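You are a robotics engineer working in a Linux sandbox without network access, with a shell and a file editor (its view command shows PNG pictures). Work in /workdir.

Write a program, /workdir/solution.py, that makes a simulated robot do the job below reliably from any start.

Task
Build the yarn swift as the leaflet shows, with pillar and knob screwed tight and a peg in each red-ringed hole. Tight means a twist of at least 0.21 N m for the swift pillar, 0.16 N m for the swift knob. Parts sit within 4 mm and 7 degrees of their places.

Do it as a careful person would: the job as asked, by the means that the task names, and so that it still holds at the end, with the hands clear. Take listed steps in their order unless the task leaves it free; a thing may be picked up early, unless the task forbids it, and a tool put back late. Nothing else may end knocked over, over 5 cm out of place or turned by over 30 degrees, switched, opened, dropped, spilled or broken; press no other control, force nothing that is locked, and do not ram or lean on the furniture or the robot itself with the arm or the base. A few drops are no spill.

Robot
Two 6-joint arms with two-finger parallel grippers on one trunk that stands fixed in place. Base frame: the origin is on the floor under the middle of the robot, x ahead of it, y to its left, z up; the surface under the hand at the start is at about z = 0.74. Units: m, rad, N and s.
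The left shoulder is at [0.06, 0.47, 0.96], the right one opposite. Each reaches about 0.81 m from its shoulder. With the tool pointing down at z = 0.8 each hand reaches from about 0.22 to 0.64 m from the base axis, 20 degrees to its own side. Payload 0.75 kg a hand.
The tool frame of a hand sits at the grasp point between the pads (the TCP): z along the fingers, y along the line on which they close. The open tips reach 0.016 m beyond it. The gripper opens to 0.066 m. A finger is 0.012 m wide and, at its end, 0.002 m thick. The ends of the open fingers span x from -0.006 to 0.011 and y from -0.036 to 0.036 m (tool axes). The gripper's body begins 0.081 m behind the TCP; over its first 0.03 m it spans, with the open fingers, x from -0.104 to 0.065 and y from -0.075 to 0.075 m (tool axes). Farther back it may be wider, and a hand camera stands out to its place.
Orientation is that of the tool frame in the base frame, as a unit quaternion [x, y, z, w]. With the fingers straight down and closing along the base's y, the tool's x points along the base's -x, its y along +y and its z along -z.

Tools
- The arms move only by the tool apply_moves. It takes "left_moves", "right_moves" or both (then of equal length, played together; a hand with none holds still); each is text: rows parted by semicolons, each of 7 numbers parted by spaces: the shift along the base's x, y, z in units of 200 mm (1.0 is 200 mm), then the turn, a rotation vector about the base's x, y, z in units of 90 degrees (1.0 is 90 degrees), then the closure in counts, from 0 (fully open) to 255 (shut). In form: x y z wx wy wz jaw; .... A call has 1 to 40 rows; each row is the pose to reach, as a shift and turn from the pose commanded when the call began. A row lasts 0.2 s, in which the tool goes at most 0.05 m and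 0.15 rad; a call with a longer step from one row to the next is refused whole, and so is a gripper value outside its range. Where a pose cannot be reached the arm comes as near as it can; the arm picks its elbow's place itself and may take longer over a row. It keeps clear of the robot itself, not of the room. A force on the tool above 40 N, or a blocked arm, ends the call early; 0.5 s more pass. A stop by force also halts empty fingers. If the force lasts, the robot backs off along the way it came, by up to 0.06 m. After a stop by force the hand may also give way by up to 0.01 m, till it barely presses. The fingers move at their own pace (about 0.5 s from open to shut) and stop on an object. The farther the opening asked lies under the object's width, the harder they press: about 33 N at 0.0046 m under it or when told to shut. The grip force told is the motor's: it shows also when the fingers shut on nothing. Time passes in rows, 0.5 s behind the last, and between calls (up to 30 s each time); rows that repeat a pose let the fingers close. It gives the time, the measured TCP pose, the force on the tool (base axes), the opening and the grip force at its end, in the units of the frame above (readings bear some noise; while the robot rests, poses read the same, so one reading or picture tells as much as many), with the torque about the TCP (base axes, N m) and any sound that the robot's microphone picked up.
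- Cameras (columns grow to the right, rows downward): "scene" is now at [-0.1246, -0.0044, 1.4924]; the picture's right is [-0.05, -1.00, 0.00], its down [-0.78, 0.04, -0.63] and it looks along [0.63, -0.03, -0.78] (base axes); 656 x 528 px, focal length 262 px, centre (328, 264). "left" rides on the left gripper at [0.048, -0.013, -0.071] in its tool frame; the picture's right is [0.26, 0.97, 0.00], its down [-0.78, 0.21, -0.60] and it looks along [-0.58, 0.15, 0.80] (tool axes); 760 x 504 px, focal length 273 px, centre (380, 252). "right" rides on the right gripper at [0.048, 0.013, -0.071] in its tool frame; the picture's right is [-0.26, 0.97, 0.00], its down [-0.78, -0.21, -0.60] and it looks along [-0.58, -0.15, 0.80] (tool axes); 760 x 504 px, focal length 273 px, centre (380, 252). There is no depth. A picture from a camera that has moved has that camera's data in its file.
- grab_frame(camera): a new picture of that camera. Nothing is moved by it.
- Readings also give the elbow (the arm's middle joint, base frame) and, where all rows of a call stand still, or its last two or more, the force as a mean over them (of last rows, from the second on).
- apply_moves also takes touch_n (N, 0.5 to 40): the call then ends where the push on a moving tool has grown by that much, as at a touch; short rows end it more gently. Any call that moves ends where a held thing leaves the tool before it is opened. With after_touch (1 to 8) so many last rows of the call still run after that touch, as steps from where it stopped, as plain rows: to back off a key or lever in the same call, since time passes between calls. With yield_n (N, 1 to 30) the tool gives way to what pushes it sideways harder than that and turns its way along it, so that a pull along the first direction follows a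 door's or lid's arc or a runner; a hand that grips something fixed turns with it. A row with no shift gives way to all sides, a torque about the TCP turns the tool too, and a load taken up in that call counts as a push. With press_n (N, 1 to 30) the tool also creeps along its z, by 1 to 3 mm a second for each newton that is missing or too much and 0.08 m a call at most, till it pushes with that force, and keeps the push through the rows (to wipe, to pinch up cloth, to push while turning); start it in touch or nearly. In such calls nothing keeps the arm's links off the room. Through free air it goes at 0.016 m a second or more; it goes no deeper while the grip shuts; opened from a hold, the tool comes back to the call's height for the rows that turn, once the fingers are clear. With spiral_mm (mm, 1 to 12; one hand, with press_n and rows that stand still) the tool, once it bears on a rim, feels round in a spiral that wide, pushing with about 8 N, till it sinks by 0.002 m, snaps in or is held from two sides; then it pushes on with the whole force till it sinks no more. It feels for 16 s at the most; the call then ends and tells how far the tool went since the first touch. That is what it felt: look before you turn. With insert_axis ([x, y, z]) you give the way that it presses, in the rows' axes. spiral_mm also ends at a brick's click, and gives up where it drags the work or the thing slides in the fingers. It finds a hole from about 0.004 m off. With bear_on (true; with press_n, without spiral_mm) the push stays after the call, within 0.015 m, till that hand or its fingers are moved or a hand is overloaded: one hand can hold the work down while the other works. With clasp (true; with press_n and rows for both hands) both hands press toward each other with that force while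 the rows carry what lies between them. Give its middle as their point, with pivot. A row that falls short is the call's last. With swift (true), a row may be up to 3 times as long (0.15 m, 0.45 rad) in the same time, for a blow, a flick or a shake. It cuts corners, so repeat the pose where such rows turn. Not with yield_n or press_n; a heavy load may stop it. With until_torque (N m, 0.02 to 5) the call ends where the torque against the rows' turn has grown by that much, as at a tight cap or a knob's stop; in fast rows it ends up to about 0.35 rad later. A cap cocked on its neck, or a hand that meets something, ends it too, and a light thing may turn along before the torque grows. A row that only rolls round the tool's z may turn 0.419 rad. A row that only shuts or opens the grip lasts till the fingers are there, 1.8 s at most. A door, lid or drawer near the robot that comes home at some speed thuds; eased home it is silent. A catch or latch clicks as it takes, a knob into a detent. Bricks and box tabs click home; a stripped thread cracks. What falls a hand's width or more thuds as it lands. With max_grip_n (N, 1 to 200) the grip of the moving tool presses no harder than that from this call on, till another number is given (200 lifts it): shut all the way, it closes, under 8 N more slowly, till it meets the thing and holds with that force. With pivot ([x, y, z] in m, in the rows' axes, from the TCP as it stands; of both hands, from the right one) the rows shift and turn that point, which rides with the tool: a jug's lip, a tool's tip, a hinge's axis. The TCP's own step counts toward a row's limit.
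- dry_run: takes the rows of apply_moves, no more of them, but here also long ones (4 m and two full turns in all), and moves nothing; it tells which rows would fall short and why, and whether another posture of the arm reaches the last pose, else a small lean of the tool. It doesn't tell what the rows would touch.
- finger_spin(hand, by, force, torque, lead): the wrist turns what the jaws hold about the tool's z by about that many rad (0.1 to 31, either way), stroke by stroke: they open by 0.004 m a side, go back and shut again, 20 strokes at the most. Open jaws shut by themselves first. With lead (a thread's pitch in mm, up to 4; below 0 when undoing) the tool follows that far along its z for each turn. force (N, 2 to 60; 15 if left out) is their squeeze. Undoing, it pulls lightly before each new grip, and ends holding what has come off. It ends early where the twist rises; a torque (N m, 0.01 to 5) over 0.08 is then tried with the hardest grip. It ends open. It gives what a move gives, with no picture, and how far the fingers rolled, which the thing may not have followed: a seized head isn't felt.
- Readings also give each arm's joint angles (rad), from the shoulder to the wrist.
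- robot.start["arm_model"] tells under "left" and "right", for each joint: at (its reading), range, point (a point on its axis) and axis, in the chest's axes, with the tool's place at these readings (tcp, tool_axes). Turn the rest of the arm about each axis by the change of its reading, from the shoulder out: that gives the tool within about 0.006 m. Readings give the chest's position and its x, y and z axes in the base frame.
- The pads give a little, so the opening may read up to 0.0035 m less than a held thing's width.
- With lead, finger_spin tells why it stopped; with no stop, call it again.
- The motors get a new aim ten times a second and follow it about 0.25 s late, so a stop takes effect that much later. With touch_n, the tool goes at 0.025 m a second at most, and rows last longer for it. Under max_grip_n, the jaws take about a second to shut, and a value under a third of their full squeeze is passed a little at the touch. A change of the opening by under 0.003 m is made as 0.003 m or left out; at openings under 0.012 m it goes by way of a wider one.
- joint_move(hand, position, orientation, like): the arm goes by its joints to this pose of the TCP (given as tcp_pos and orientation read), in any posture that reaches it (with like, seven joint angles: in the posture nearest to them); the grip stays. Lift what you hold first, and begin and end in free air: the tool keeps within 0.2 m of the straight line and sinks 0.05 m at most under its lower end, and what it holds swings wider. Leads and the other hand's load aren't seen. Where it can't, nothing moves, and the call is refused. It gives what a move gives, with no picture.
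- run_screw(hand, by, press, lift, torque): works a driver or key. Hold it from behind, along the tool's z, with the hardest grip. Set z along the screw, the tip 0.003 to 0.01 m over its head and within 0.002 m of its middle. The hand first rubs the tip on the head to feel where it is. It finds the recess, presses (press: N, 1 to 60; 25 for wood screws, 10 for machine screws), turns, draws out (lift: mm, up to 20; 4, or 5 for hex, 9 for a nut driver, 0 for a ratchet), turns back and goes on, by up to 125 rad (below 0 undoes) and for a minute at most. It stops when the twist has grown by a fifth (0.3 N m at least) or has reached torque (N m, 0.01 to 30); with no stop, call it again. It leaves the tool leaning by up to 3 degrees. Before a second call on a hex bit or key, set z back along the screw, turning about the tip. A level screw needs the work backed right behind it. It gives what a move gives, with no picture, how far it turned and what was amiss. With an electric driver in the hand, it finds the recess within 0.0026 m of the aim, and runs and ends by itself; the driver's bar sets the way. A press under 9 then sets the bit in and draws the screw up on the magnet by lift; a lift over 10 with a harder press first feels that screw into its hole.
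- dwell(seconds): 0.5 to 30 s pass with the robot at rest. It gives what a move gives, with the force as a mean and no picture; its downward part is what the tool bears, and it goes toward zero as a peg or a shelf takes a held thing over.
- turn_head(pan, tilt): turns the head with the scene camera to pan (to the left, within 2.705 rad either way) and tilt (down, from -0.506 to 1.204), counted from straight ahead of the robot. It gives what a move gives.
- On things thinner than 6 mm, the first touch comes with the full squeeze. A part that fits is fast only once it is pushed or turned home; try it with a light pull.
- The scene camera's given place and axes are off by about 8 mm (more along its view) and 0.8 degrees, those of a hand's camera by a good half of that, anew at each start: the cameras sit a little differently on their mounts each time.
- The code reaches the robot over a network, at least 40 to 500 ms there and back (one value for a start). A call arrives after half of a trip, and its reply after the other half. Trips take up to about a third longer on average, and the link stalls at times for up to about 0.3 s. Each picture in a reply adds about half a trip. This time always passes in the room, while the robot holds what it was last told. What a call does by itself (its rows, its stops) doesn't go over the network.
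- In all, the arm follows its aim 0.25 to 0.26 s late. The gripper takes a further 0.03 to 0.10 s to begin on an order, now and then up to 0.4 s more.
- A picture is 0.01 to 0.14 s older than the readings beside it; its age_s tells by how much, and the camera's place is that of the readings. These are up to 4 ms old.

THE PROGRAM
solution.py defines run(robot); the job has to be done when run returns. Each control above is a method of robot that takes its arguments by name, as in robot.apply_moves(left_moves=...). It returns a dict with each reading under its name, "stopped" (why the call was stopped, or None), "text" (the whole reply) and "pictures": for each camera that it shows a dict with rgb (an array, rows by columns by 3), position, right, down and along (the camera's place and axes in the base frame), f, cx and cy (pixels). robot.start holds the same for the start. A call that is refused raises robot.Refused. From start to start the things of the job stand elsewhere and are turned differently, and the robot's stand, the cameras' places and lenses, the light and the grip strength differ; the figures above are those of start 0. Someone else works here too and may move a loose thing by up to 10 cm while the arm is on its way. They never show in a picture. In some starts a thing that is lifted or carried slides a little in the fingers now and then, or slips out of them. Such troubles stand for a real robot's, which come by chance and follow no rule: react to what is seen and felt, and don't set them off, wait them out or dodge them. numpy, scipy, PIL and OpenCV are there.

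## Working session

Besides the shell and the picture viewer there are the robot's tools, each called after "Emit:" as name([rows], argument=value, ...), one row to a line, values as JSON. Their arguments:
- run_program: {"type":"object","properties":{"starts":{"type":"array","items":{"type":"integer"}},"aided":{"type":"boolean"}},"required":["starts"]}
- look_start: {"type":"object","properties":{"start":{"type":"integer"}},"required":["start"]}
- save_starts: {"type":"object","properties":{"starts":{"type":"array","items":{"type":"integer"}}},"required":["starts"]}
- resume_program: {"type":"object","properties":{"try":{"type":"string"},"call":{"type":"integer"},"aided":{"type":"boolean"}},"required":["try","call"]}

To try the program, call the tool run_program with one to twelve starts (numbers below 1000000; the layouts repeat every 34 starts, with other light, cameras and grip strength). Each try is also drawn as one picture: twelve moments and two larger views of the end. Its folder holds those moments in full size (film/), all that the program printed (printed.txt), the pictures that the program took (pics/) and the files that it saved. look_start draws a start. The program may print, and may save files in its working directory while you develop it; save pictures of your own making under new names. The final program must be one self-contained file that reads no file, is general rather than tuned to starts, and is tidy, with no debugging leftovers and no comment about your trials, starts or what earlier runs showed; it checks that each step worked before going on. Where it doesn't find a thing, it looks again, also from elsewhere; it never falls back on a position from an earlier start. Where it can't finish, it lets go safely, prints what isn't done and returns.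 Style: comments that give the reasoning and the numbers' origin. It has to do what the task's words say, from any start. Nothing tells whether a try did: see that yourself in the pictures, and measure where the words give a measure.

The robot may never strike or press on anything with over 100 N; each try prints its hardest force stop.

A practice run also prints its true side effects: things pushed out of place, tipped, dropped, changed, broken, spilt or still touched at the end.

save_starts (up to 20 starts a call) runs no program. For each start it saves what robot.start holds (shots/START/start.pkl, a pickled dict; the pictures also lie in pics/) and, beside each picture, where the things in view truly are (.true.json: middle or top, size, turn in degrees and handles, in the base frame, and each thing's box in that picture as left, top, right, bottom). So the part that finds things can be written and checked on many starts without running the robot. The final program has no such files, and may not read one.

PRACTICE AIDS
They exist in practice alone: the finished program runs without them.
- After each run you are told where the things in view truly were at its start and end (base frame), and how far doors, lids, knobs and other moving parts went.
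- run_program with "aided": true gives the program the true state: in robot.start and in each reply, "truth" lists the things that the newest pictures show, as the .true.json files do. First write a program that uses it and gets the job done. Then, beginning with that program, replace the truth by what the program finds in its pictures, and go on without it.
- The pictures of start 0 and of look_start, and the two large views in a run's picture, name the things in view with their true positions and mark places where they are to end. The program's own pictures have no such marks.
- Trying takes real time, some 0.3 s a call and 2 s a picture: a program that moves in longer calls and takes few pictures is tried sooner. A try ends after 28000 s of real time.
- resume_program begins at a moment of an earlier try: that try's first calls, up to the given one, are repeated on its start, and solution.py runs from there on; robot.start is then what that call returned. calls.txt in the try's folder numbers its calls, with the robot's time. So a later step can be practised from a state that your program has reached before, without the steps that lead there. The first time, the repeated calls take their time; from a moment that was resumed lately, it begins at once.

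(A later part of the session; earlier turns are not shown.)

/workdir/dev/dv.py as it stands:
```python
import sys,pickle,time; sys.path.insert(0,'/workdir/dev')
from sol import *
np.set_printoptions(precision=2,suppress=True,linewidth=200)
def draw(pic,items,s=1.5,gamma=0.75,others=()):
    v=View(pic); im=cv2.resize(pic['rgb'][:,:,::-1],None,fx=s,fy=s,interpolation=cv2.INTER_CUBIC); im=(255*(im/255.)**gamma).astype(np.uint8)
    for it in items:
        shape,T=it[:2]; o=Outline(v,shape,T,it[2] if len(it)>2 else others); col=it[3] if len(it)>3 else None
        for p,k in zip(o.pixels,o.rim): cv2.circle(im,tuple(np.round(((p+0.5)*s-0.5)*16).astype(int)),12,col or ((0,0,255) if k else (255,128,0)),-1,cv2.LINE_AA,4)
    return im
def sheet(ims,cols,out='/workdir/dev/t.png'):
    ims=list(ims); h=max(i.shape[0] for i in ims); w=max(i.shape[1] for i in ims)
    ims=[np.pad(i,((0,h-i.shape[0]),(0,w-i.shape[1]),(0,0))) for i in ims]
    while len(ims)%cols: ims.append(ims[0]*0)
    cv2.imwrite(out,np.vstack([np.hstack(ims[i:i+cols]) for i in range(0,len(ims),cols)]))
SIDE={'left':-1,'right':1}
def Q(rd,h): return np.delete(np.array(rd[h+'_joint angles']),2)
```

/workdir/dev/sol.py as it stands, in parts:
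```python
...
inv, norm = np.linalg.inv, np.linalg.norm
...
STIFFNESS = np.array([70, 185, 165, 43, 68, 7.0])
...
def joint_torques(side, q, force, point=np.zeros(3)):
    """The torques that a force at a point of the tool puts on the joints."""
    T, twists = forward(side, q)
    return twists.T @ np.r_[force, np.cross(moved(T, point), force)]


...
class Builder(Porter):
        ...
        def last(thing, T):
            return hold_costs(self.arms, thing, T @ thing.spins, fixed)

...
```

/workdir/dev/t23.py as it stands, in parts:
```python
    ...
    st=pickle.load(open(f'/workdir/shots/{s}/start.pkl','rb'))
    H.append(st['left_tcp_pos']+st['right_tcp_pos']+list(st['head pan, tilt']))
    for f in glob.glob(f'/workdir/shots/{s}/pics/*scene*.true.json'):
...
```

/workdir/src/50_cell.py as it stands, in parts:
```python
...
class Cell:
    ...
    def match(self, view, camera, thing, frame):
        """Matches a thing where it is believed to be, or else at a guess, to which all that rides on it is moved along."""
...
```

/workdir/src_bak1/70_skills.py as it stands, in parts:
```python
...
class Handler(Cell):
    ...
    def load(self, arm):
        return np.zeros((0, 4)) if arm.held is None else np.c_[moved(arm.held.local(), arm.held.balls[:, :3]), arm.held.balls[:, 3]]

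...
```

```bash
cd /workdir; for s in 0 2 4 6; do echo == $s; grep "stroke\|tighten\|regrip" runs/033_start$s/log.txt | cut -c1-220 | head -32; done; ls runs/033_start4; cat runs/033_start4/printed.txt | head -30; cat dev/t36.py
```

```text
== 0
   regrip #172 right h 4.17 w 30.3 idle 8 yaw 82.2
   stroke False 12 13 8 10
   regrip #188 right h 3.42 w 30.3 idle 2 yaw 81.6
   stroke False 7 10 12 11
   regrip #203 right h 2.40 w 30.3 idle 6 yaw 80.0
   stroke False 13 9 17 9
   regrip #218 right h 1.60 w 30.3 idle 5 yaw 79.3
   stroke False 13 13 12 12 15 14 10 11 7 8 10
   regrip #240 right h 0.67 w 30.7 idle 6 yaw 78.5
   stroke True 7 8 11 11 11 11 10 9 15 10 28
   tighten True 26 30 33 30 33 38 41 43
   regrip #429 right h 5.48 w 26.3 idle 6 yaw 77.5
   stroke False 13 10 11 9
   regrip #447 right h 4.56 w 25.2 idle 5 yaw 77.4
   stroke False 9 8 11 10
   regrip #462 right h 3.64 w 26.3 idle 8 yaw 76.2
   stroke False 12 11 13 12
   regrip #477 right h 2.69 w 26.3 idle 7 yaw 75.8
   stroke False 11 13 8 9
   regrip #492 right h 1.78 w 26.3 idle 5 yaw 75.2
   stroke False 9 5 10 13 10 11 11 11 10
   regrip #515 right h 0.89 w 26.3 idle 3 yaw 75.1
   stroke False 12 7 12 9 12 16 12 9 8 10 8 10 10 9 12 9 15 13 9 15 13 10 13
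   regrip #550 right h 0.11 w 25.2 idle 8 yaw 72.8
   stroke True 12 9 13 10 11 5 11 11 9 11 4 12 6 9 10 10 12 16 31
   tighten True 28 28 34 33 32 29 39 46
== 2
   regrip #146 right h 4.41 w 30.4 idle 3 yaw 166.7
   stroke False 5 9 11 10
   regrip #161 right h 3.48 w 30.4 idle 5 yaw 166.0
   stroke False 8 11 15 7
   regrip #179 right h 2.69 w 30.7 idle 3 yaw 164.4
   stroke False 12 8 13 12
   regrip #196 right h 1.53 w 30.7 idle 6 yaw 163.6
   stroke False 6 11 9 13 8 11 10 9 12 9 13 9 7
   regrip #220 right h 0.77 w 30.7 idle 8 yaw 162.8
   stroke True 7 12 12 6 4 4 6 11 11 6 21 44
   tighten False 30 29 21 25 20 24 27 32 31 19 23 22
   regrip #295 right h 0.05 w 30.4 idle 6 yaw 157.2
   stroke True 43
   tighten False 24 19 16 10 18 22 20 28 31 31 31 28
   regrip #400 right h 0.29 w 30.4 idle 3 9 5 yaw 156.6
   stroke True 35
   tighten False 26 31 27 25 25 9 3 18 22 27 25 26
   regrip #461 right h 0.37 w 30.7 idle 3 yaw 155.0
   stroke True 44
   tighten False 26 20 22 17 25 19 18 27 23 31 25 23
   regrip #524 right h 0.17 w 30.4 idle 3 yaw 144.1
   stroke True 42
   tighten False 19 24 24 10 18 16 13 19 23 28 32 28
   regrip #586 right h 0.23 w 30.7 idle 7 yaw 142.5
   stroke True 34
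   tighten False 9 18 15 15 21 24 25 27 21 31 19 16
   regrip #687 right h 0.30 w 30.4 idle 7 6 yaw 131.2
   stroke True 40
   tighten True 30 37 28 20 26 18 24 29 33 28 34 15
   regrip #765 right h 0.26 w 30.7 idle 4 yaw 123.4
   stroke True 40
   tighten False 27 31 25 25 24 11 23 24 27 25 24 19
== 4
   regrip #143 right h 3.76 w 30.4 idle 4 yaw 45.0
   stroke False 11 8 14 10
   regrip #158 right h 3.09 w 30.4 idle 7 yaw 44.9
   stroke False 8 9 10 10
   regrip #174 right h 2.33 w 30.4 idle 6 yaw 44.8
   stroke False 6 10 12 11
   regrip #189 right h 1.41 w 30.4 idle 5 yaw 44.8
   stroke False 6 7 7 9 9 9 12 10 7 9 10 6 7 9
   regrip #214 right h 0.51 w 30.4 idle 6 yaw 44.7
   stroke True 8 9 6 7 5 9 8 10 11 11 21
   tighten True 16 23 27 27 30 26 25 24 34 29 38 36
   regrip #447 right h 4.53 w 25.2 idle 4 yaw 43.3
   stroke False 8 13 7 6
   regrip #463 right h 3.94 w 25.5 idle 5 yaw 42.8
   stroke False 9 11 9 8
   regrip #481 right h 3.27 w 25.5 idle 5 yaw 42.8
   stroke False 6 6 8 10
   regrip #496 right h 2.24 w 25.5 idle 6 yaw 42.5
   stroke False 8 6 8 12
   regrip #513 right h 1.28 w 26.2 idle 6 yaw 42.2
   stroke False 10 7 10 11 12 8 10 11 10 6 8 10 11 14 7 8 7
   regrip #543 right h 0.20 w 26.6 idle 7 yaw 41.2
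   stroke False 12 11 9 10 8 10 11 8 8 9 10 8 13 12 13 10 9 7 7 8 7 10 7
   regrip #577 right h -0.55 w 26.6 idle 7 yaw 41.1
   stroke True 11 9 13 9 10 7 7 7 12 12 7 8 10 8 10 12 14 31
   tighten True 29 29 31 34 34 31 35 39 45
== 6
   regrip #163 right h 4.74 w 30.2 idle 7 yaw 147.5
   stroke False 7 5 9 8
   regrip #198 right h 3.58 w 30.4 idle 7 9 yaw 145.9
   stroke False 11 10 9 8
   regrip #268 right h 2.72 w 30.5 idle 6 3 5 yaw 143.3
   stroke False 9 7 7 13
   regrip #356 right h 1.91 w 30.5 idle 5 5 6 4 yaw 140.3
   stroke False 6 11 11 3 9 12
calls.txt
cp279.pkl
cp315.pkl
cp365.pkl
cp397.pkl
cp637.pkl
cp655.pkl
cp78.pkl
cp784.pkl
cp792.pkl
film
film.png
log.txt
ov
pics
printed.txt
rec.pkl
solution.py
st
The yarn swift is built.
from dv import *
run,a,b=sys.argv[1],int(sys.argv[2]),int(sys.argv[3]); h=sys.argv[4] if len(sys.argv)>4 else 'right'
st,log=pickle.load(open('/workdir/runs/%s/rec.pkl'%run,'rb')); line=''
for n,(name,kw,o) in enumerate(log,1):
    if a<=n<=b and name!='grab_frame':
        q=Q(o,h); tw=-np.array(o[h+'_torque'])@forward(SIDE[h],q)[0][:3,2]
        if name=='dwell': line+=' %3d'%(tw*100)
        else: print(line); line='%d t%.1f q5 %.3f xyz %s F %s w %.1f g %.1f tw %3d |'%(n,o['clock'],q[5],np.round(np.array(o[h+'_tcp_pos'])*1000,1),o[h+'_wrist_force'],o[h+'_width']*1000,o[h+'_grasp_force'],tw*100)
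print(line)
```

```bash
cd /workdir/dev; python3 t36.py 033_start2 228 262 | cut -c1-150; python3 t36.py 033_start2 295 318 | cut -c1-150;  python3 t36.py 033_start4 222 275 | cut -c1-150; python3 t36.py 033_start4 592 632 | cut -c1-150
```

```text
228 t382.8 q5 -1.068 xyz [ 418.1 -221.3  817.6] F [2.1, 1.7, 7.9] w 30.7 g 26.1 tw   5 |
229 t384.0 q5 -0.817 xyz [ 418.1 -221.4  817.5] F [1.3, 1.5, 6.4] w 30.7 g 25.8 tw  10 |
230 t385.2 q5 -0.576 xyz [ 418.3 -221.6  817.5] F [1.0, 1.0, 5.6] w 30.7 g 26.6 tw  10 |
231 t386.5 q5 -0.321 xyz [ 418.6 -221.6  817.2] F [2.5, 1.4, 6.8] w 30.7 g 25.6 tw   6 |
232 t387.8 q5 -0.082 xyz [ 418.6 -221.8  817.2] F [1.0, 0.3, 6.3] w 30.7 g 25.9 tw  20 |
233 t389.0 q5 0.169 xyz [ 417.5 -222.4  817.1] F [1.5, 0.3, 7.2] w 30.7 g 26.5 tw  43 |
234 t390.5 q5 0.169 xyz [ 417.6 -222.4  817. ] F [1.3, 2.0, 13.5] w 30.7 g 25.7 tw  -3 |
235 t391.7 q5 0.190 xyz [ 417.5 -222.4  817. ] F [2.2, 0.3, 10.8] w 30.7 g 25.7 tw  39 |  33  30  24
239 t397.0 q5 0.223 xyz [ 417.4 -222.6  816.7] F [1.3, -0.7, 10.6] w 30.4 g 25.7 tw  34 |  31  32  24
243 t402.3 q5 0.269 xyz [ 417.3 -222.6  816.4] F [0.5, 0.3, 10.1] w 30.4 g 26.4 tw  24 |  23  21  18
247 t407.5 q5 0.305 xyz [ 417.3 -222.6  816.1] F [2.2, 1.2, 11.2] w 30.4 g 26.0 tw  30 |  27  25  23
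251 t412.8 q5 0.354 xyz [ 416.9 -222.5  815.5] F [0.3, 0.3, 10.6] w 30.7 g 25.7 tw  24 |  21  20  19
255 t418.1 q5 0.391 xyz [ 416.9 -222.5  815.2] F [-0.3, -0.7, 9.8] w 30.7 g 25.7 tw  32 |  26  25  22
259 t423.4 q5 0.426 xyz [ 416.8 -222.5  815. ] F [-0.1, -1.0, 8.2] w 30.7 g 25.5 tw  31 |  30  26  25

295 t473.6 q5 -2.815 xyz [ 412.9 -224.5  818.2] F [0.7, 0.2, 0.7] w 30.4 g 26.1 tw -11 |
296 t475.1 q5 -2.815 xyz [ 413.  -224.5  818.1] F [0.9, 0.8, 12.3] w 30.4 g 25.2 tw  -2 |
297 t476.3 q5 -2.588 xyz [ 412.1 -224.   817. ] F [0.3, 0.9, 6.7] w 30.7 g 26.2 tw  42 |
298 t477.8 q5 -2.587 xyz [ 412.2 -224.1  816.8] F [-2.1, -0.9, 16.7] w 30.7 g 26.0 tw -11 |
299 t479.0 q5 -2.564 xyz [ 412.1 -223.9  816.5] F [0.7, 0.4, 16.0] w 30.7 g 25.8 tw  29 |  27  24  20
303 t484.3 q5 -2.529 xyz [ 412.  -223.8  815.8] F [1.9, 0.6, 15.9] w 30.4 g 26.3 tw  25 |  17  23  18
307 t489.6 q5 -2.478 xyz [ 412.2 -223.6  814.9] F [3.0, 2.8, 13.8] w 30.4 g 25.8 tw  24 |  14  17  15
311 t494.8 q5 -2.436 xyz [ 410.8 -223.9  812.4] F [4.2, 2.6, 9.0] w 28.8 g 25.7 tw  16 |   8  11  10
315 t500.1 q5 -2.405 xyz [ 410.5 -223.9  811.9] F [4.4, 3.0, 11.4] w 28.5 g 25.3 tw  21 |  22  12  17

222 t295.4 q5 -1.070 xyz [352.9 -12.6 819.6] F [-0.5, -1.8, 5.0] w 30.4 g 33.2 tw   7 |
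223 t296.4 q5 -0.824 xyz [353.1 -12.5 819.5] F [1.7, 2.2, 8.2] w 30.4 g 33.2 tw   9 |
224 t297.4 q5 -0.567 xyz [353.3 -12.5 819.5] F [4.1, 3.5, 10.4] w 30.4 g 33.2 tw  11 |
225 t298.3 q5 -0.323 xyz [353.4 -12.7 819.4] F [3.2, 2.9, 8.6] w 30.4 g 32.7 tw  11 |
226 t299.3 q5 -0.070 xyz [353.5 -12.9 819.4] F [3.0, 3.3, 7.9] w 30.4 g 33.3 tw  21 |
227 t300.4 q5 -0.070 xyz [353.5 -12.9 819.4] F [2.0, 1.3, 10.8] w 30.4 g 33.0 tw  -1 |
228 t301.4 q5 -0.051 xyz [353.5 -12.9 819.4] F [0.8, 1.5, 11.0] w 30.4 g 33.2 tw  20 |  20  12  12
232 t305.6 q5 -0.009 xyz [353.5 -12.8 819.1] F [2.6, 3.0, 11.0] w 30.4 g 33.0 tw  27 |  25  24  17
236 t309.6 q5 0.030 xyz [353.5 -12.9 819.1] F [2.8, 3.8, 12.1] w 30.4 g 33.4 tw  31 |  29  24  25
240 t313.8 q5 0.066 xyz [353.5 -12.9 819. ] F [3.1, 2.9, 10.7] w 30.4 g 33.3 tw  33 |  28  25  27
244 t317.9 q5 0.106 xyz [353.4 -13.  818.9] F [0.2, 0.2, 10.3] w 30.4 g 33.2 tw  33 |  30  32  26
248 t322.2 q5 0.147 xyz [353.2 -13.2 818.6] F [-1.9, -1.6, 9.4] w 30.4 g 33.0 tw  31 |  29  24  21
252 t326.3 q5 0.188 xyz [353.  -13.7 818.5] F [1.0, 0.2, 9.3] w 30.4 g 33.3 tw  30 |  28  23  22
256 t330.4 q5 0.232 xyz [352.9 -13.8 818.3] F [1.0, 1.2, 10.5] w 30.4 g 32.6 tw  30 |  27  23  21
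260 t334.5 q5 0.269 xyz [352.6 -14.  818.3] F [0.0, -0.2, 9.0] w 30.4 g 32.3 tw  39 |  37  34  27
264 t338.6 q5 0.311 xyz [352.3 -14.5 818.1] F [1.9, 2.4, 12.6] w 30.4 g 33.1 tw  38 |  31  29  26
268 t342.7 q5 0.346 xyz [352.2 -14.5 818.1] F [-0.8, -3.1, 9.2] w 30.4 g 32.8 tw  45 |  40  33  38
272 t346.8 q5 0.386 xyz [352.3 -14.4 817.8] F [2.0, 2.4, 12.1] w 30.4 g 32.9 tw  44 |  41  32  35

592 t747.3 q5 0.684 xyz [346.2 -29.5 859. ] F [1.8, 0.5, 7.2] w 25.2 g 33.3 tw   8 |
593 t748.2 q5 0.934 xyz [346.4 -30.  858.9] F [2.0, 0.9, 7.3] w 25.2 g 32.6 tw  10 |
594 t749.2 q5 1.183 xyz [346.3 -30.4 858.8] F [2.1, -1.5, 6.8] w 25.2 g 32.5 tw  11 |
595 t750.1 q5 1.433 xyz [346.2 -31.1 858.8] F [2.4, 2.8, 10.0] w 25.2 g 32.4 tw  14 |
596 t751.1 q5 1.676 xyz [345.9 -31.5 858.7] F [-1.6, -4.8, 5.7] w 25.2 g 32.8 tw  30 |
597 t752.3 q5 1.676 xyz [346.  -31.5 858.6] F [2.5, 3.6, 13.6] w 25.2 g 33.3 tw   2 |
598 t753.2 q5 1.696 xyz [345.9 -31.5 858.5] F [0.7, 0.8, 11.1] w 25.2 g 33.8 tw  30 |  27  31  28
602 t757.3 q5 1.740 xyz [345.8 -31.6 858.4] F [1.0, 0.4, 10.5] w 25.2 g 33.2 tw  36 |  30  29  26
606 t761.4 q5 1.778 xyz [345.8 -31.5 858.2] F [1.6, 0.6, 10.5] w 25.2 g 33.0 tw  35 |  33  31  27
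610 t765.5 q5 1.815 xyz [345.7 -31.5 858.1] F [-1.4, -1.3, 9.2] w 25.2 g 32.7 tw  38 |  33  34  34
614 t769.6 q5 1.855 xyz [345.7 -31.6 858.1] F [0.7, -0.5, 10.9] w 25.2 g 33.1 tw  35 |  32  35  34
618 t773.7 q5 1.895 xyz [345.6 -31.6 858.1] F [0.2, -0.5, 10.4] w 25.2 g 33.2 tw  35 |  33  26  31
622 t777.8 q5 1.934 xyz [345.5 -31.7 858.1] F [0.4, 0.1, 9.7] w 25.2 g 32.8 tw  40 |  36  32  34
626 t781.9 q5 1.976 xyz [345.4 -31.7 858. ] F [1.6, 0.4, 11.0] w 25.2 g 33.1 tw  45 |  37  39  37
630 t786.0 q5 2.012 xyz [345.1 -31.9 857.9] F [-0.4, -0.4, 9.8] w 25.2 g 32.5 tw  47 |  45  44
```

```bash
cd /workdir/dev; cat > t41.py <<'EOF'
from dv import *
import re
for run in sys.argv[1:]:
    st,log=pickle.load(open('/workdir/runs/%s/rec.pkl'%run,'rb')); who=None
    for l in open('/workdir/runs/%s/log.txt'%run):
        if l.startswith('>> insert'): print(l.strip()); who=l.split()[4]
        if l.startswith('>> clasp'): print('   ',l.strip()[9:70])
        m=re.match(r'   sunk #(\d+) (\S+)',l)
        if m:
            o=log[int(m[1])-1][2]; q=Q(o,who); J=np.array([joint_torques(SIDE[who],q,e) for e in np.eye(3)])
            C=J/STIFFNESS@J.T; F=o[who+'_wrist_force']
            print('        h',m[2],'F',F,'Czz %.2f  1/Kzz %.2f mm/N'%(C[2,2]*1000,1000/inv(C)[2,2]))
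EOF
python3 t41.py 033_start2 033_start0 033_start4 | grep -v "^    clasp" | cut -c1-130
```

```text
    #32 t=53 right cross foot grip(lean 0 at [34.  0. 22.])
>> insert #42 t=79 right seat(studded foot [ 425. -214.  740.])
        h 0.1 F [-0.2, -0.8, 1.2] Czz 1.53  1/Kzz 0.92 mm/N
    #64 t=112 left pillar grip(lean -115 at [ 6.  0. 18.])
    #81 t=144 left pillar grip(lean 55 at [-5.  0. 31.])
    #99 t=178 right pillar grip(lean 25 at [-1.  0. 33.])
>> insert #114 t=202 right seat(studded foot [ 424. -214.  762.])
        h 5.5 F [-1.1, -0.7, 1.4] Czz 1.39  1/Kzz 1.10 mm/N
    #1071 t=1544 right bearing ring grip(lean 20 at [-2.  0. 19.]
>> insert #1082 t=1561 right seat(pillar [ 391. -256.  812.])
        h 38.5 F [-2.7, 1.3, 13.5] Czz 1.20  1/Kzz 0.97 mm/N
        h 38.6 F [-1.6, 1.6, 16.2] Czz 1.19  1/Kzz 0.97 mm/N
        h 38.6 F [-1.2, 1.9, 15.5] Czz 1.19  1/Kzz 0.97 mm/N
        h 17.8 F [-3.9, -0.2, 13.1] Czz 1.16  1/Kzz 0.93 mm/N
        h 34.3 F [-1.9, 1.5, 11.1] Czz 1.21  1/Kzz 1.01 mm/N
        h 33.0 F [-2.0, 1.5, 11.6] Czz 1.21  1/Kzz 1.00 mm/N
        h 28.2 F [-2.2, 0.8, 11.0] Czz 1.21  1/Kzz 1.00 mm/N
        h 26.0 F [-2.7, 1.3, 11.5] Czz 1.20  1/Kzz 0.99 mm/N
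        h 30.3 F [-6.5, -4.7, 16.8] Czz 1.23  1/Kzz 0.74 mm/N
        h 30.0 F [-5.3, -4.1, 16.9] Czz 1.23  1/Kzz 0.73 mm/N
        h 29.5 F [-3.6, -1.8, 15.9] Czz 1.23  1/Kzz 0.74 mm/N
        h 22.7 F [-5.5, -3.4, 17.1] Czz 1.21  1/Kzz 0.72 mm/N
    #30 t=36 right studded foot grip(lean 0 at [34.  0. 22.])
    #48 t=70 right cross foot grip(lean 0 at [-30.   0.  22.])
    #59 t=84 right studded foot grip(lean 0 at [34.  0. 22.])
    #77 t=120 right cross foot grip(lean 0 at [34.  0. 22.])
>> insert #86 t=133 right seat(studded foot [463. -85. 740.])
        h 10.0 F [-2.9, -2.1, 8.0] Czz 2.04  1/Kzz 1.17 mm/N
        h 0.3 F [-4.4, -4.5, 3.9] Czz 2.01  1/Kzz 1.14 mm/N
    #111 t=167 left pillar grip(lean 90 at [-8.  0. 27.])
    #127 t=191 left pillar grip(lean 55 at [-5.  0. 31.])
>> insert #137 t=203 left seat(studded foot [464. -85. 762.])
        h 3.9 F [-4.2, 6.2, 2.9] Czz 3.53  1/Kzz 1.35 mm/N
    #292 t=395 left bearing ring grip(lean 35 at [-6.  0. 19.])
>> insert #302 t=408 left seat(pillar [452. -95. 812.])
        h 27.8 F [-2.1, 2.6, 6.5] Czz 3.67  1/Kzz 1.74 mm/N
        h 0.3 F [0.7, -1.2, 2.3] Czz 3.63  1/Kzz 1.52 mm/N
    #327 t=445 right lower arm grip(lean 40 at [-40.   0.  20.])
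>> insert #336 t=456 right seat(pillar [451. -96. 821.])
        h 0.0 F [-6.0, -4.3, 0.5] Czz 2.24  1/Kzz 1.59 mm/N
    #358 t=483 right upper arm grip(lean 0 at [34.  0. 22.])
>> insert #367 t=494 right seat(lower arm [451. -97. 822.])
        h -0.9 F [-4.5, -4.4, 0.0] Czz 2.34  1/Kzz 1.70 mm/N
    #388 t=519 left knob grip(lean 35 at [-6.  0. 22.])
>> insert #397 t=531 left seat(pillar [451. -96. 840.])
        h 6.4 F [-2.5, 4.8, 1.5] Czz 3.71  1/Kzz 1.78 mm/N
    #612 t=791 right lower arm grip(lean 0 at [113.   0.  22.])
    #625 t=809 left peg 2 grip(lean -40 at [ 7.  0. 52.])
>> insert #635 t=824 left seat(lower arm [387. -12. 824.])
        h 0.5 F [-0.5, 0.1, 2.6] Czz 2.61  1/Kzz 1.86 mm/N
    #652 t=845 right peg 2 grip(lean 25 at [-1.  0. 57.])
>> insert #665 t=862 right seat(lower arm [ 494. -214.  823.])
        h 0.8 F [0.7, -0.6, 0.8] Czz 2.20  1/Kzz 1.10 mm/N
    #684 t=884 left peg 1 grip(lean 40 at [-3.  0. 56.])
>> insert #695 t=898 left seat(upper arm [539. -59. 823.])
        h 0.2 F [1.4, -0.1, 2.0] Czz 4.06  1/Kzz 2.06 mm/N
    #711 t=918 left peg 3 grip(lean 40 at [-3.  0. 56.])
>> insert #722 t=931 left seat(upper arm [ 339. -167.  823.])
        h -1.1 F [0.0, -2.0, 1.9] Czz 3.90  1/Kzz 1.89 mm/N
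    #741 t=955 left peg 4 grip(lean 25 at [-1.  0. 57.])
    #753 t=970 left peg 4 grip(lean 25 at [-1.  0. 57.])
>> insert #762 t=980 left seat(lower arm [384. -14. 824.])
        h 9.6 F [-4.1, 6.4, 5.9] Czz 2.73  1/Kzz 1.55 mm/N
        h -2.0 F [-1.7, 3.4, 2.3] Czz 2.68  1/Kzz 1.47 mm/N
    #31 t=38 left studded foot grip(lean 0 at [34.  0. 22.])
    #48 t=74 right cross foot grip(lean 0 at [34.  0. 22.])
>> insert #61 t=90 right seat(studded foot [357.  -7. 740.])
        h 1.4 F [-1.1, -3.4, -0.1] Czz 2.16  1/Kzz 1.26 mm/N
    #81 t=114 left pillar grip(lean -115 at [ 6.  0. 18.])
    #98 t=139 left pillar grip(lean -42 at [ 8.  0. 28.])
>> insert #110 t=154 left seat(studded foot [358.  -6. 762.])
        h 4.2 F [-4.6, 3.6, 3.3] Czz 2.35  1/Kzz 1.46 mm/N
    #283 t=359 left bearing ring grip(lean 0 at [-0.  0. 17.])
>> insert #294 t=372 left seat(pillar [353. -13. 812.])
        h 1.6 F [1.0, -0.3, 5.9] Czz 2.22  1/Kzz 1.54 mm/N
        h 1.3 F [-2.6, 4.2, 4.2] Czz 2.23  1/Kzz 1.54 mm/N
    #318 t=406 right lower arm grip(lean 0 at [34.  0. 22.])
>> insert #329 t=420 right seat(pillar [354. -15. 822.])
        h 15.0 F [-4.2, -6.5, 5.5] Czz 1.90  1/Kzz 1.38 mm/N
        h -0.4 F [-0.1, 0.3, 0.6] Czz 1.89  1/Kzz 1.33 mm/N
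        h 0.3 F [-4.1, -7.3, 1.4] Czz 2.33  1/Kzz 1.58 mm/N
    #368 t=474 right upper arm grip(lean 0 at [34.  0. 22.])
>> insert #377 t=485 right seat(lower arm [354. -14. 821.])
        h -0.2 F [1.8, 2.2, 3.4] Czz 2.21  1/Kzz 1.61 mm/N
    #400 t=514 left knob grip(lean 0 at [-0.  0. 20.])
>> insert #412 t=528 left seat(pillar [354. -13. 841.])
        h 4.6 F [-3.7, 6.1, -0.1] Czz 2.24  1/Kzz 1.72 mm/N
    #644 t=802 right upper arm grip(lean 0 at [113.   0.  22.])
    #658 t=822 left peg 1 grip(lean 40 at [-3.  0. 56.])
>> insert #670 t=838 left seat(lower arm [ 335. -143.  824.])
        h -0.6 F [0.4, -0.5, 1.4] Czz 3.65  1/Kzz 1.75 mm/N
    #690 t=862 left peg 4 grip(lean 25 at [-1.  0. 57.])
>> insert #702 t=877 left seat(upper arm [457. -40. 823.])
        h -1.5 F [1.3, -1.8, 1.3] Czz 3.21  1/Kzz 1.92 mm/N
    #721 t=902 left peg 3 grip(lean 25 at [-1.  0. 57.])
>> insert #734 t=918 left seat(upper arm [232. -17. 824.])
        h -2.6 F [1.6, 0.0, 1.9] Czz 2.22  1/Kzz 1.14 mm/N
    #753 t=943 left peg 2 grip(lean 25 at [-1.  0. 57.])
>> insert #766 t=960 left seat(lower arm [359.  86. 824.])
        h 1.3 F [-0.2, 0.1, 1.9] Czz 2.07  1/Kzz 1.02 mm/N
```

```bash
cd /workdir; grep -n -B6 -A6 "REFUSED" runs/033_start*/log.txt | cut -c1-260; cd dev; python3 - <<'EOF'
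from dv import *
import re,glob
for f in glob.glob('/workdir/runs/033*/log.txt'):
    for l in open(f):
        m=re.match(r'   !! REFUSED after (\d+)',l)
        if m:
            st,log=pickle.load(open(f.replace('log.txt','rec.pkl'),'rb'))
            for name,kw,o in log[int(m[1])-4:int(m[1])+1]: print(name,Q(o,'left'),o['left_tcp_pos'],Q(o,'right'),o['right_tcp_pos'])
EOF
```

```text
runs/033_start6/log.txt-54->> clasp #94 t=143 left pillar grip(lean 55 at [-5.  0. 31.])
runs/033_start6/log.txt-55-   look 100 l block 97/93/96 z1.0 d1.7 | pillar 87/79/99 z0.7 d0.5 | knob 96/92/97 z1.3 d0.6
runs/033_start6/log.txt-56-   look 102 l block 98/95/87 z0.6 d0.2 | pillar 84/75/98 z1.2 d0.4 | knob 93/89/96 z1.4 d0.5
runs/033_start6/log.txt-57-   shut 28.4 miss [-0.3  0.3 -0.8  1.4  1.2 -4.6]
runs/033_start6/log.txt-58-   look 107 l pillar 96/94/85 z1.0 d1.1 | block 96/91/97 z1.0 d0.5 | knob 96/93/97 z1.1 d0.6
runs/033_start6/log.txt-59->> insert #107 t=162 left seat(studded foot [452. -73. 762.])
runs/033_start6/log.txt:60:   !! REFUSED after 108 joint_move it found no way there; nothing moved {'hand': 'left', 'position': array([ 0.45, -0.08,  0.84]), 'like': array([ 1.14,  0.94,  0.  ,  1.09, -1.16,  0.73,  1.66]), 'orientation': array([ 0.11,  0.88, 
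runs/033_start6/log.txt-61-Trouble: a move of the left arm was refused: it found no way there; nothing moved.
runs/033_start6/log.txt-62->> free_hands #108 t=164 
runs/033_start6/log.txt-63->> put_away #110 t=168 left
runs/033_start6/log.txt-64->> put_down #110 t=168 left T[395. 248. 755.] z[ 0.4 -0.9  0. ]
runs/033_start6/log.txt-65-   look 112 l pillar 94/94/82 z0.5 d0.0 | block 97/96/99 z1.1 d1.4 | ring 85/75/66 z1.5 d0.8
runs/033_start6/log.txt-66-   look 117 l block 98/94/99 z1.3 d1.0 | pillar 95/88/94 z2.0 d6.0 | p1 100/94/89 z0.2 d0.2 | ring 91/84/67 z0.8 d0.4
apply_moves [ 0.86  0.87  1.35 -0.79  0.87 -1.32] [0.4969, 0.129, 0.7624] [-0.33 -0.11  1.81 -0.02  1.42 -0.36] [0.3674, -0.5806, 1.0242]
apply_moves [ 0.86  0.77  1.35 -0.74  0.94 -1.4 ] [0.4977, 0.1273, 0.8145] [-0.33 -0.11  1.82 -0.02  1.42 -0.36] [0.3672, -0.5806, 1.0242]Traceback (most recent call last):
  File "<stdin>", line 8, in <module>
  File "/workdir/dev/dv.py", line 16, in Q
    def Q(rd,h): return np.delete(np.array(rd[h+'_joint angles']),2)
                                           ~~^^^^^^^^^^^^^^^^^^^
KeyError: 'left_joint angles'
```

```bash
cd /workdir/dev; python3 - <<'EOF'
from dv import *
st,log=pickle.load(open('/workdir/runs/033_start6/rec.pkl','rb'))
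for name,kw,o in log[104:112]:
    if 'left_tcp_pos' in o: print(name,Q(o,'left'),o['left_tcp_pos'],o['clock'])
# largest accepted joint_moves
import glob
for f in glob.glob('/workdir/runs/033*/rec.pkl'):
    st,log=pickle.load(open(f,'rb')); last=st; out=[]
    for name,kw,o in log:
        if name=='joint_move':
            h=kw['hand']; out.append((abs(Q(o,h)-Q(last,h)),norm(np.array(o[h+'_tcp_pos'])-last[h+'_tcp_pos']),o['clock']-last['clock']))
        if 'left_tcp_pos' in o: last=o
    print(len(out),np.max([x[0] for x in out],0),min(x[1] for x in out if x[0][5]>2.5), np.sum([x[2] for x in out]))
EOF
```

```text
apply_moves [ 0.86  0.87  1.35 -0.79  0.87 -1.32] [0.4969, 0.129, 0.7624] 159.4
apply_moves [ 0.86  0.77  1.35 -0.74  0.94 -1.4 ] [0.4977, 0.1273, 0.8145] 161.9
joint_move [ 0.91  0.38  1.85 -0.77  0.91 -1.29] [0.4112, 0.1976, 0.8682] 164.3
dwell [ 0.91  0.38  1.86 -0.77  0.91 -1.29] [0.4104, 0.1981, 0.8681] 165.7
apply_moves [ 0.91  0.26  1.8  -0.69  1.03 -1.42] [0.4097, 0.1991, 0.9296] 168.4
joint_move [ 0.74  0.86  1.22 -0.26  1.64 -0.28] [0.4083, 0.2232, 0.8022] 171.1
97 [1.18 1.15 1.07 0.77 0.81 3.13] 0.06275069720728209 168.49999999999966
74 [1.19 0.95 0.97 1.12 0.78 3.08] 0.02916796187600359 172.70000000000022Traceback (most recent call last):
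  File "<stdin>", line 13, in <module>
ValueError: min() iterable argument is empty
```

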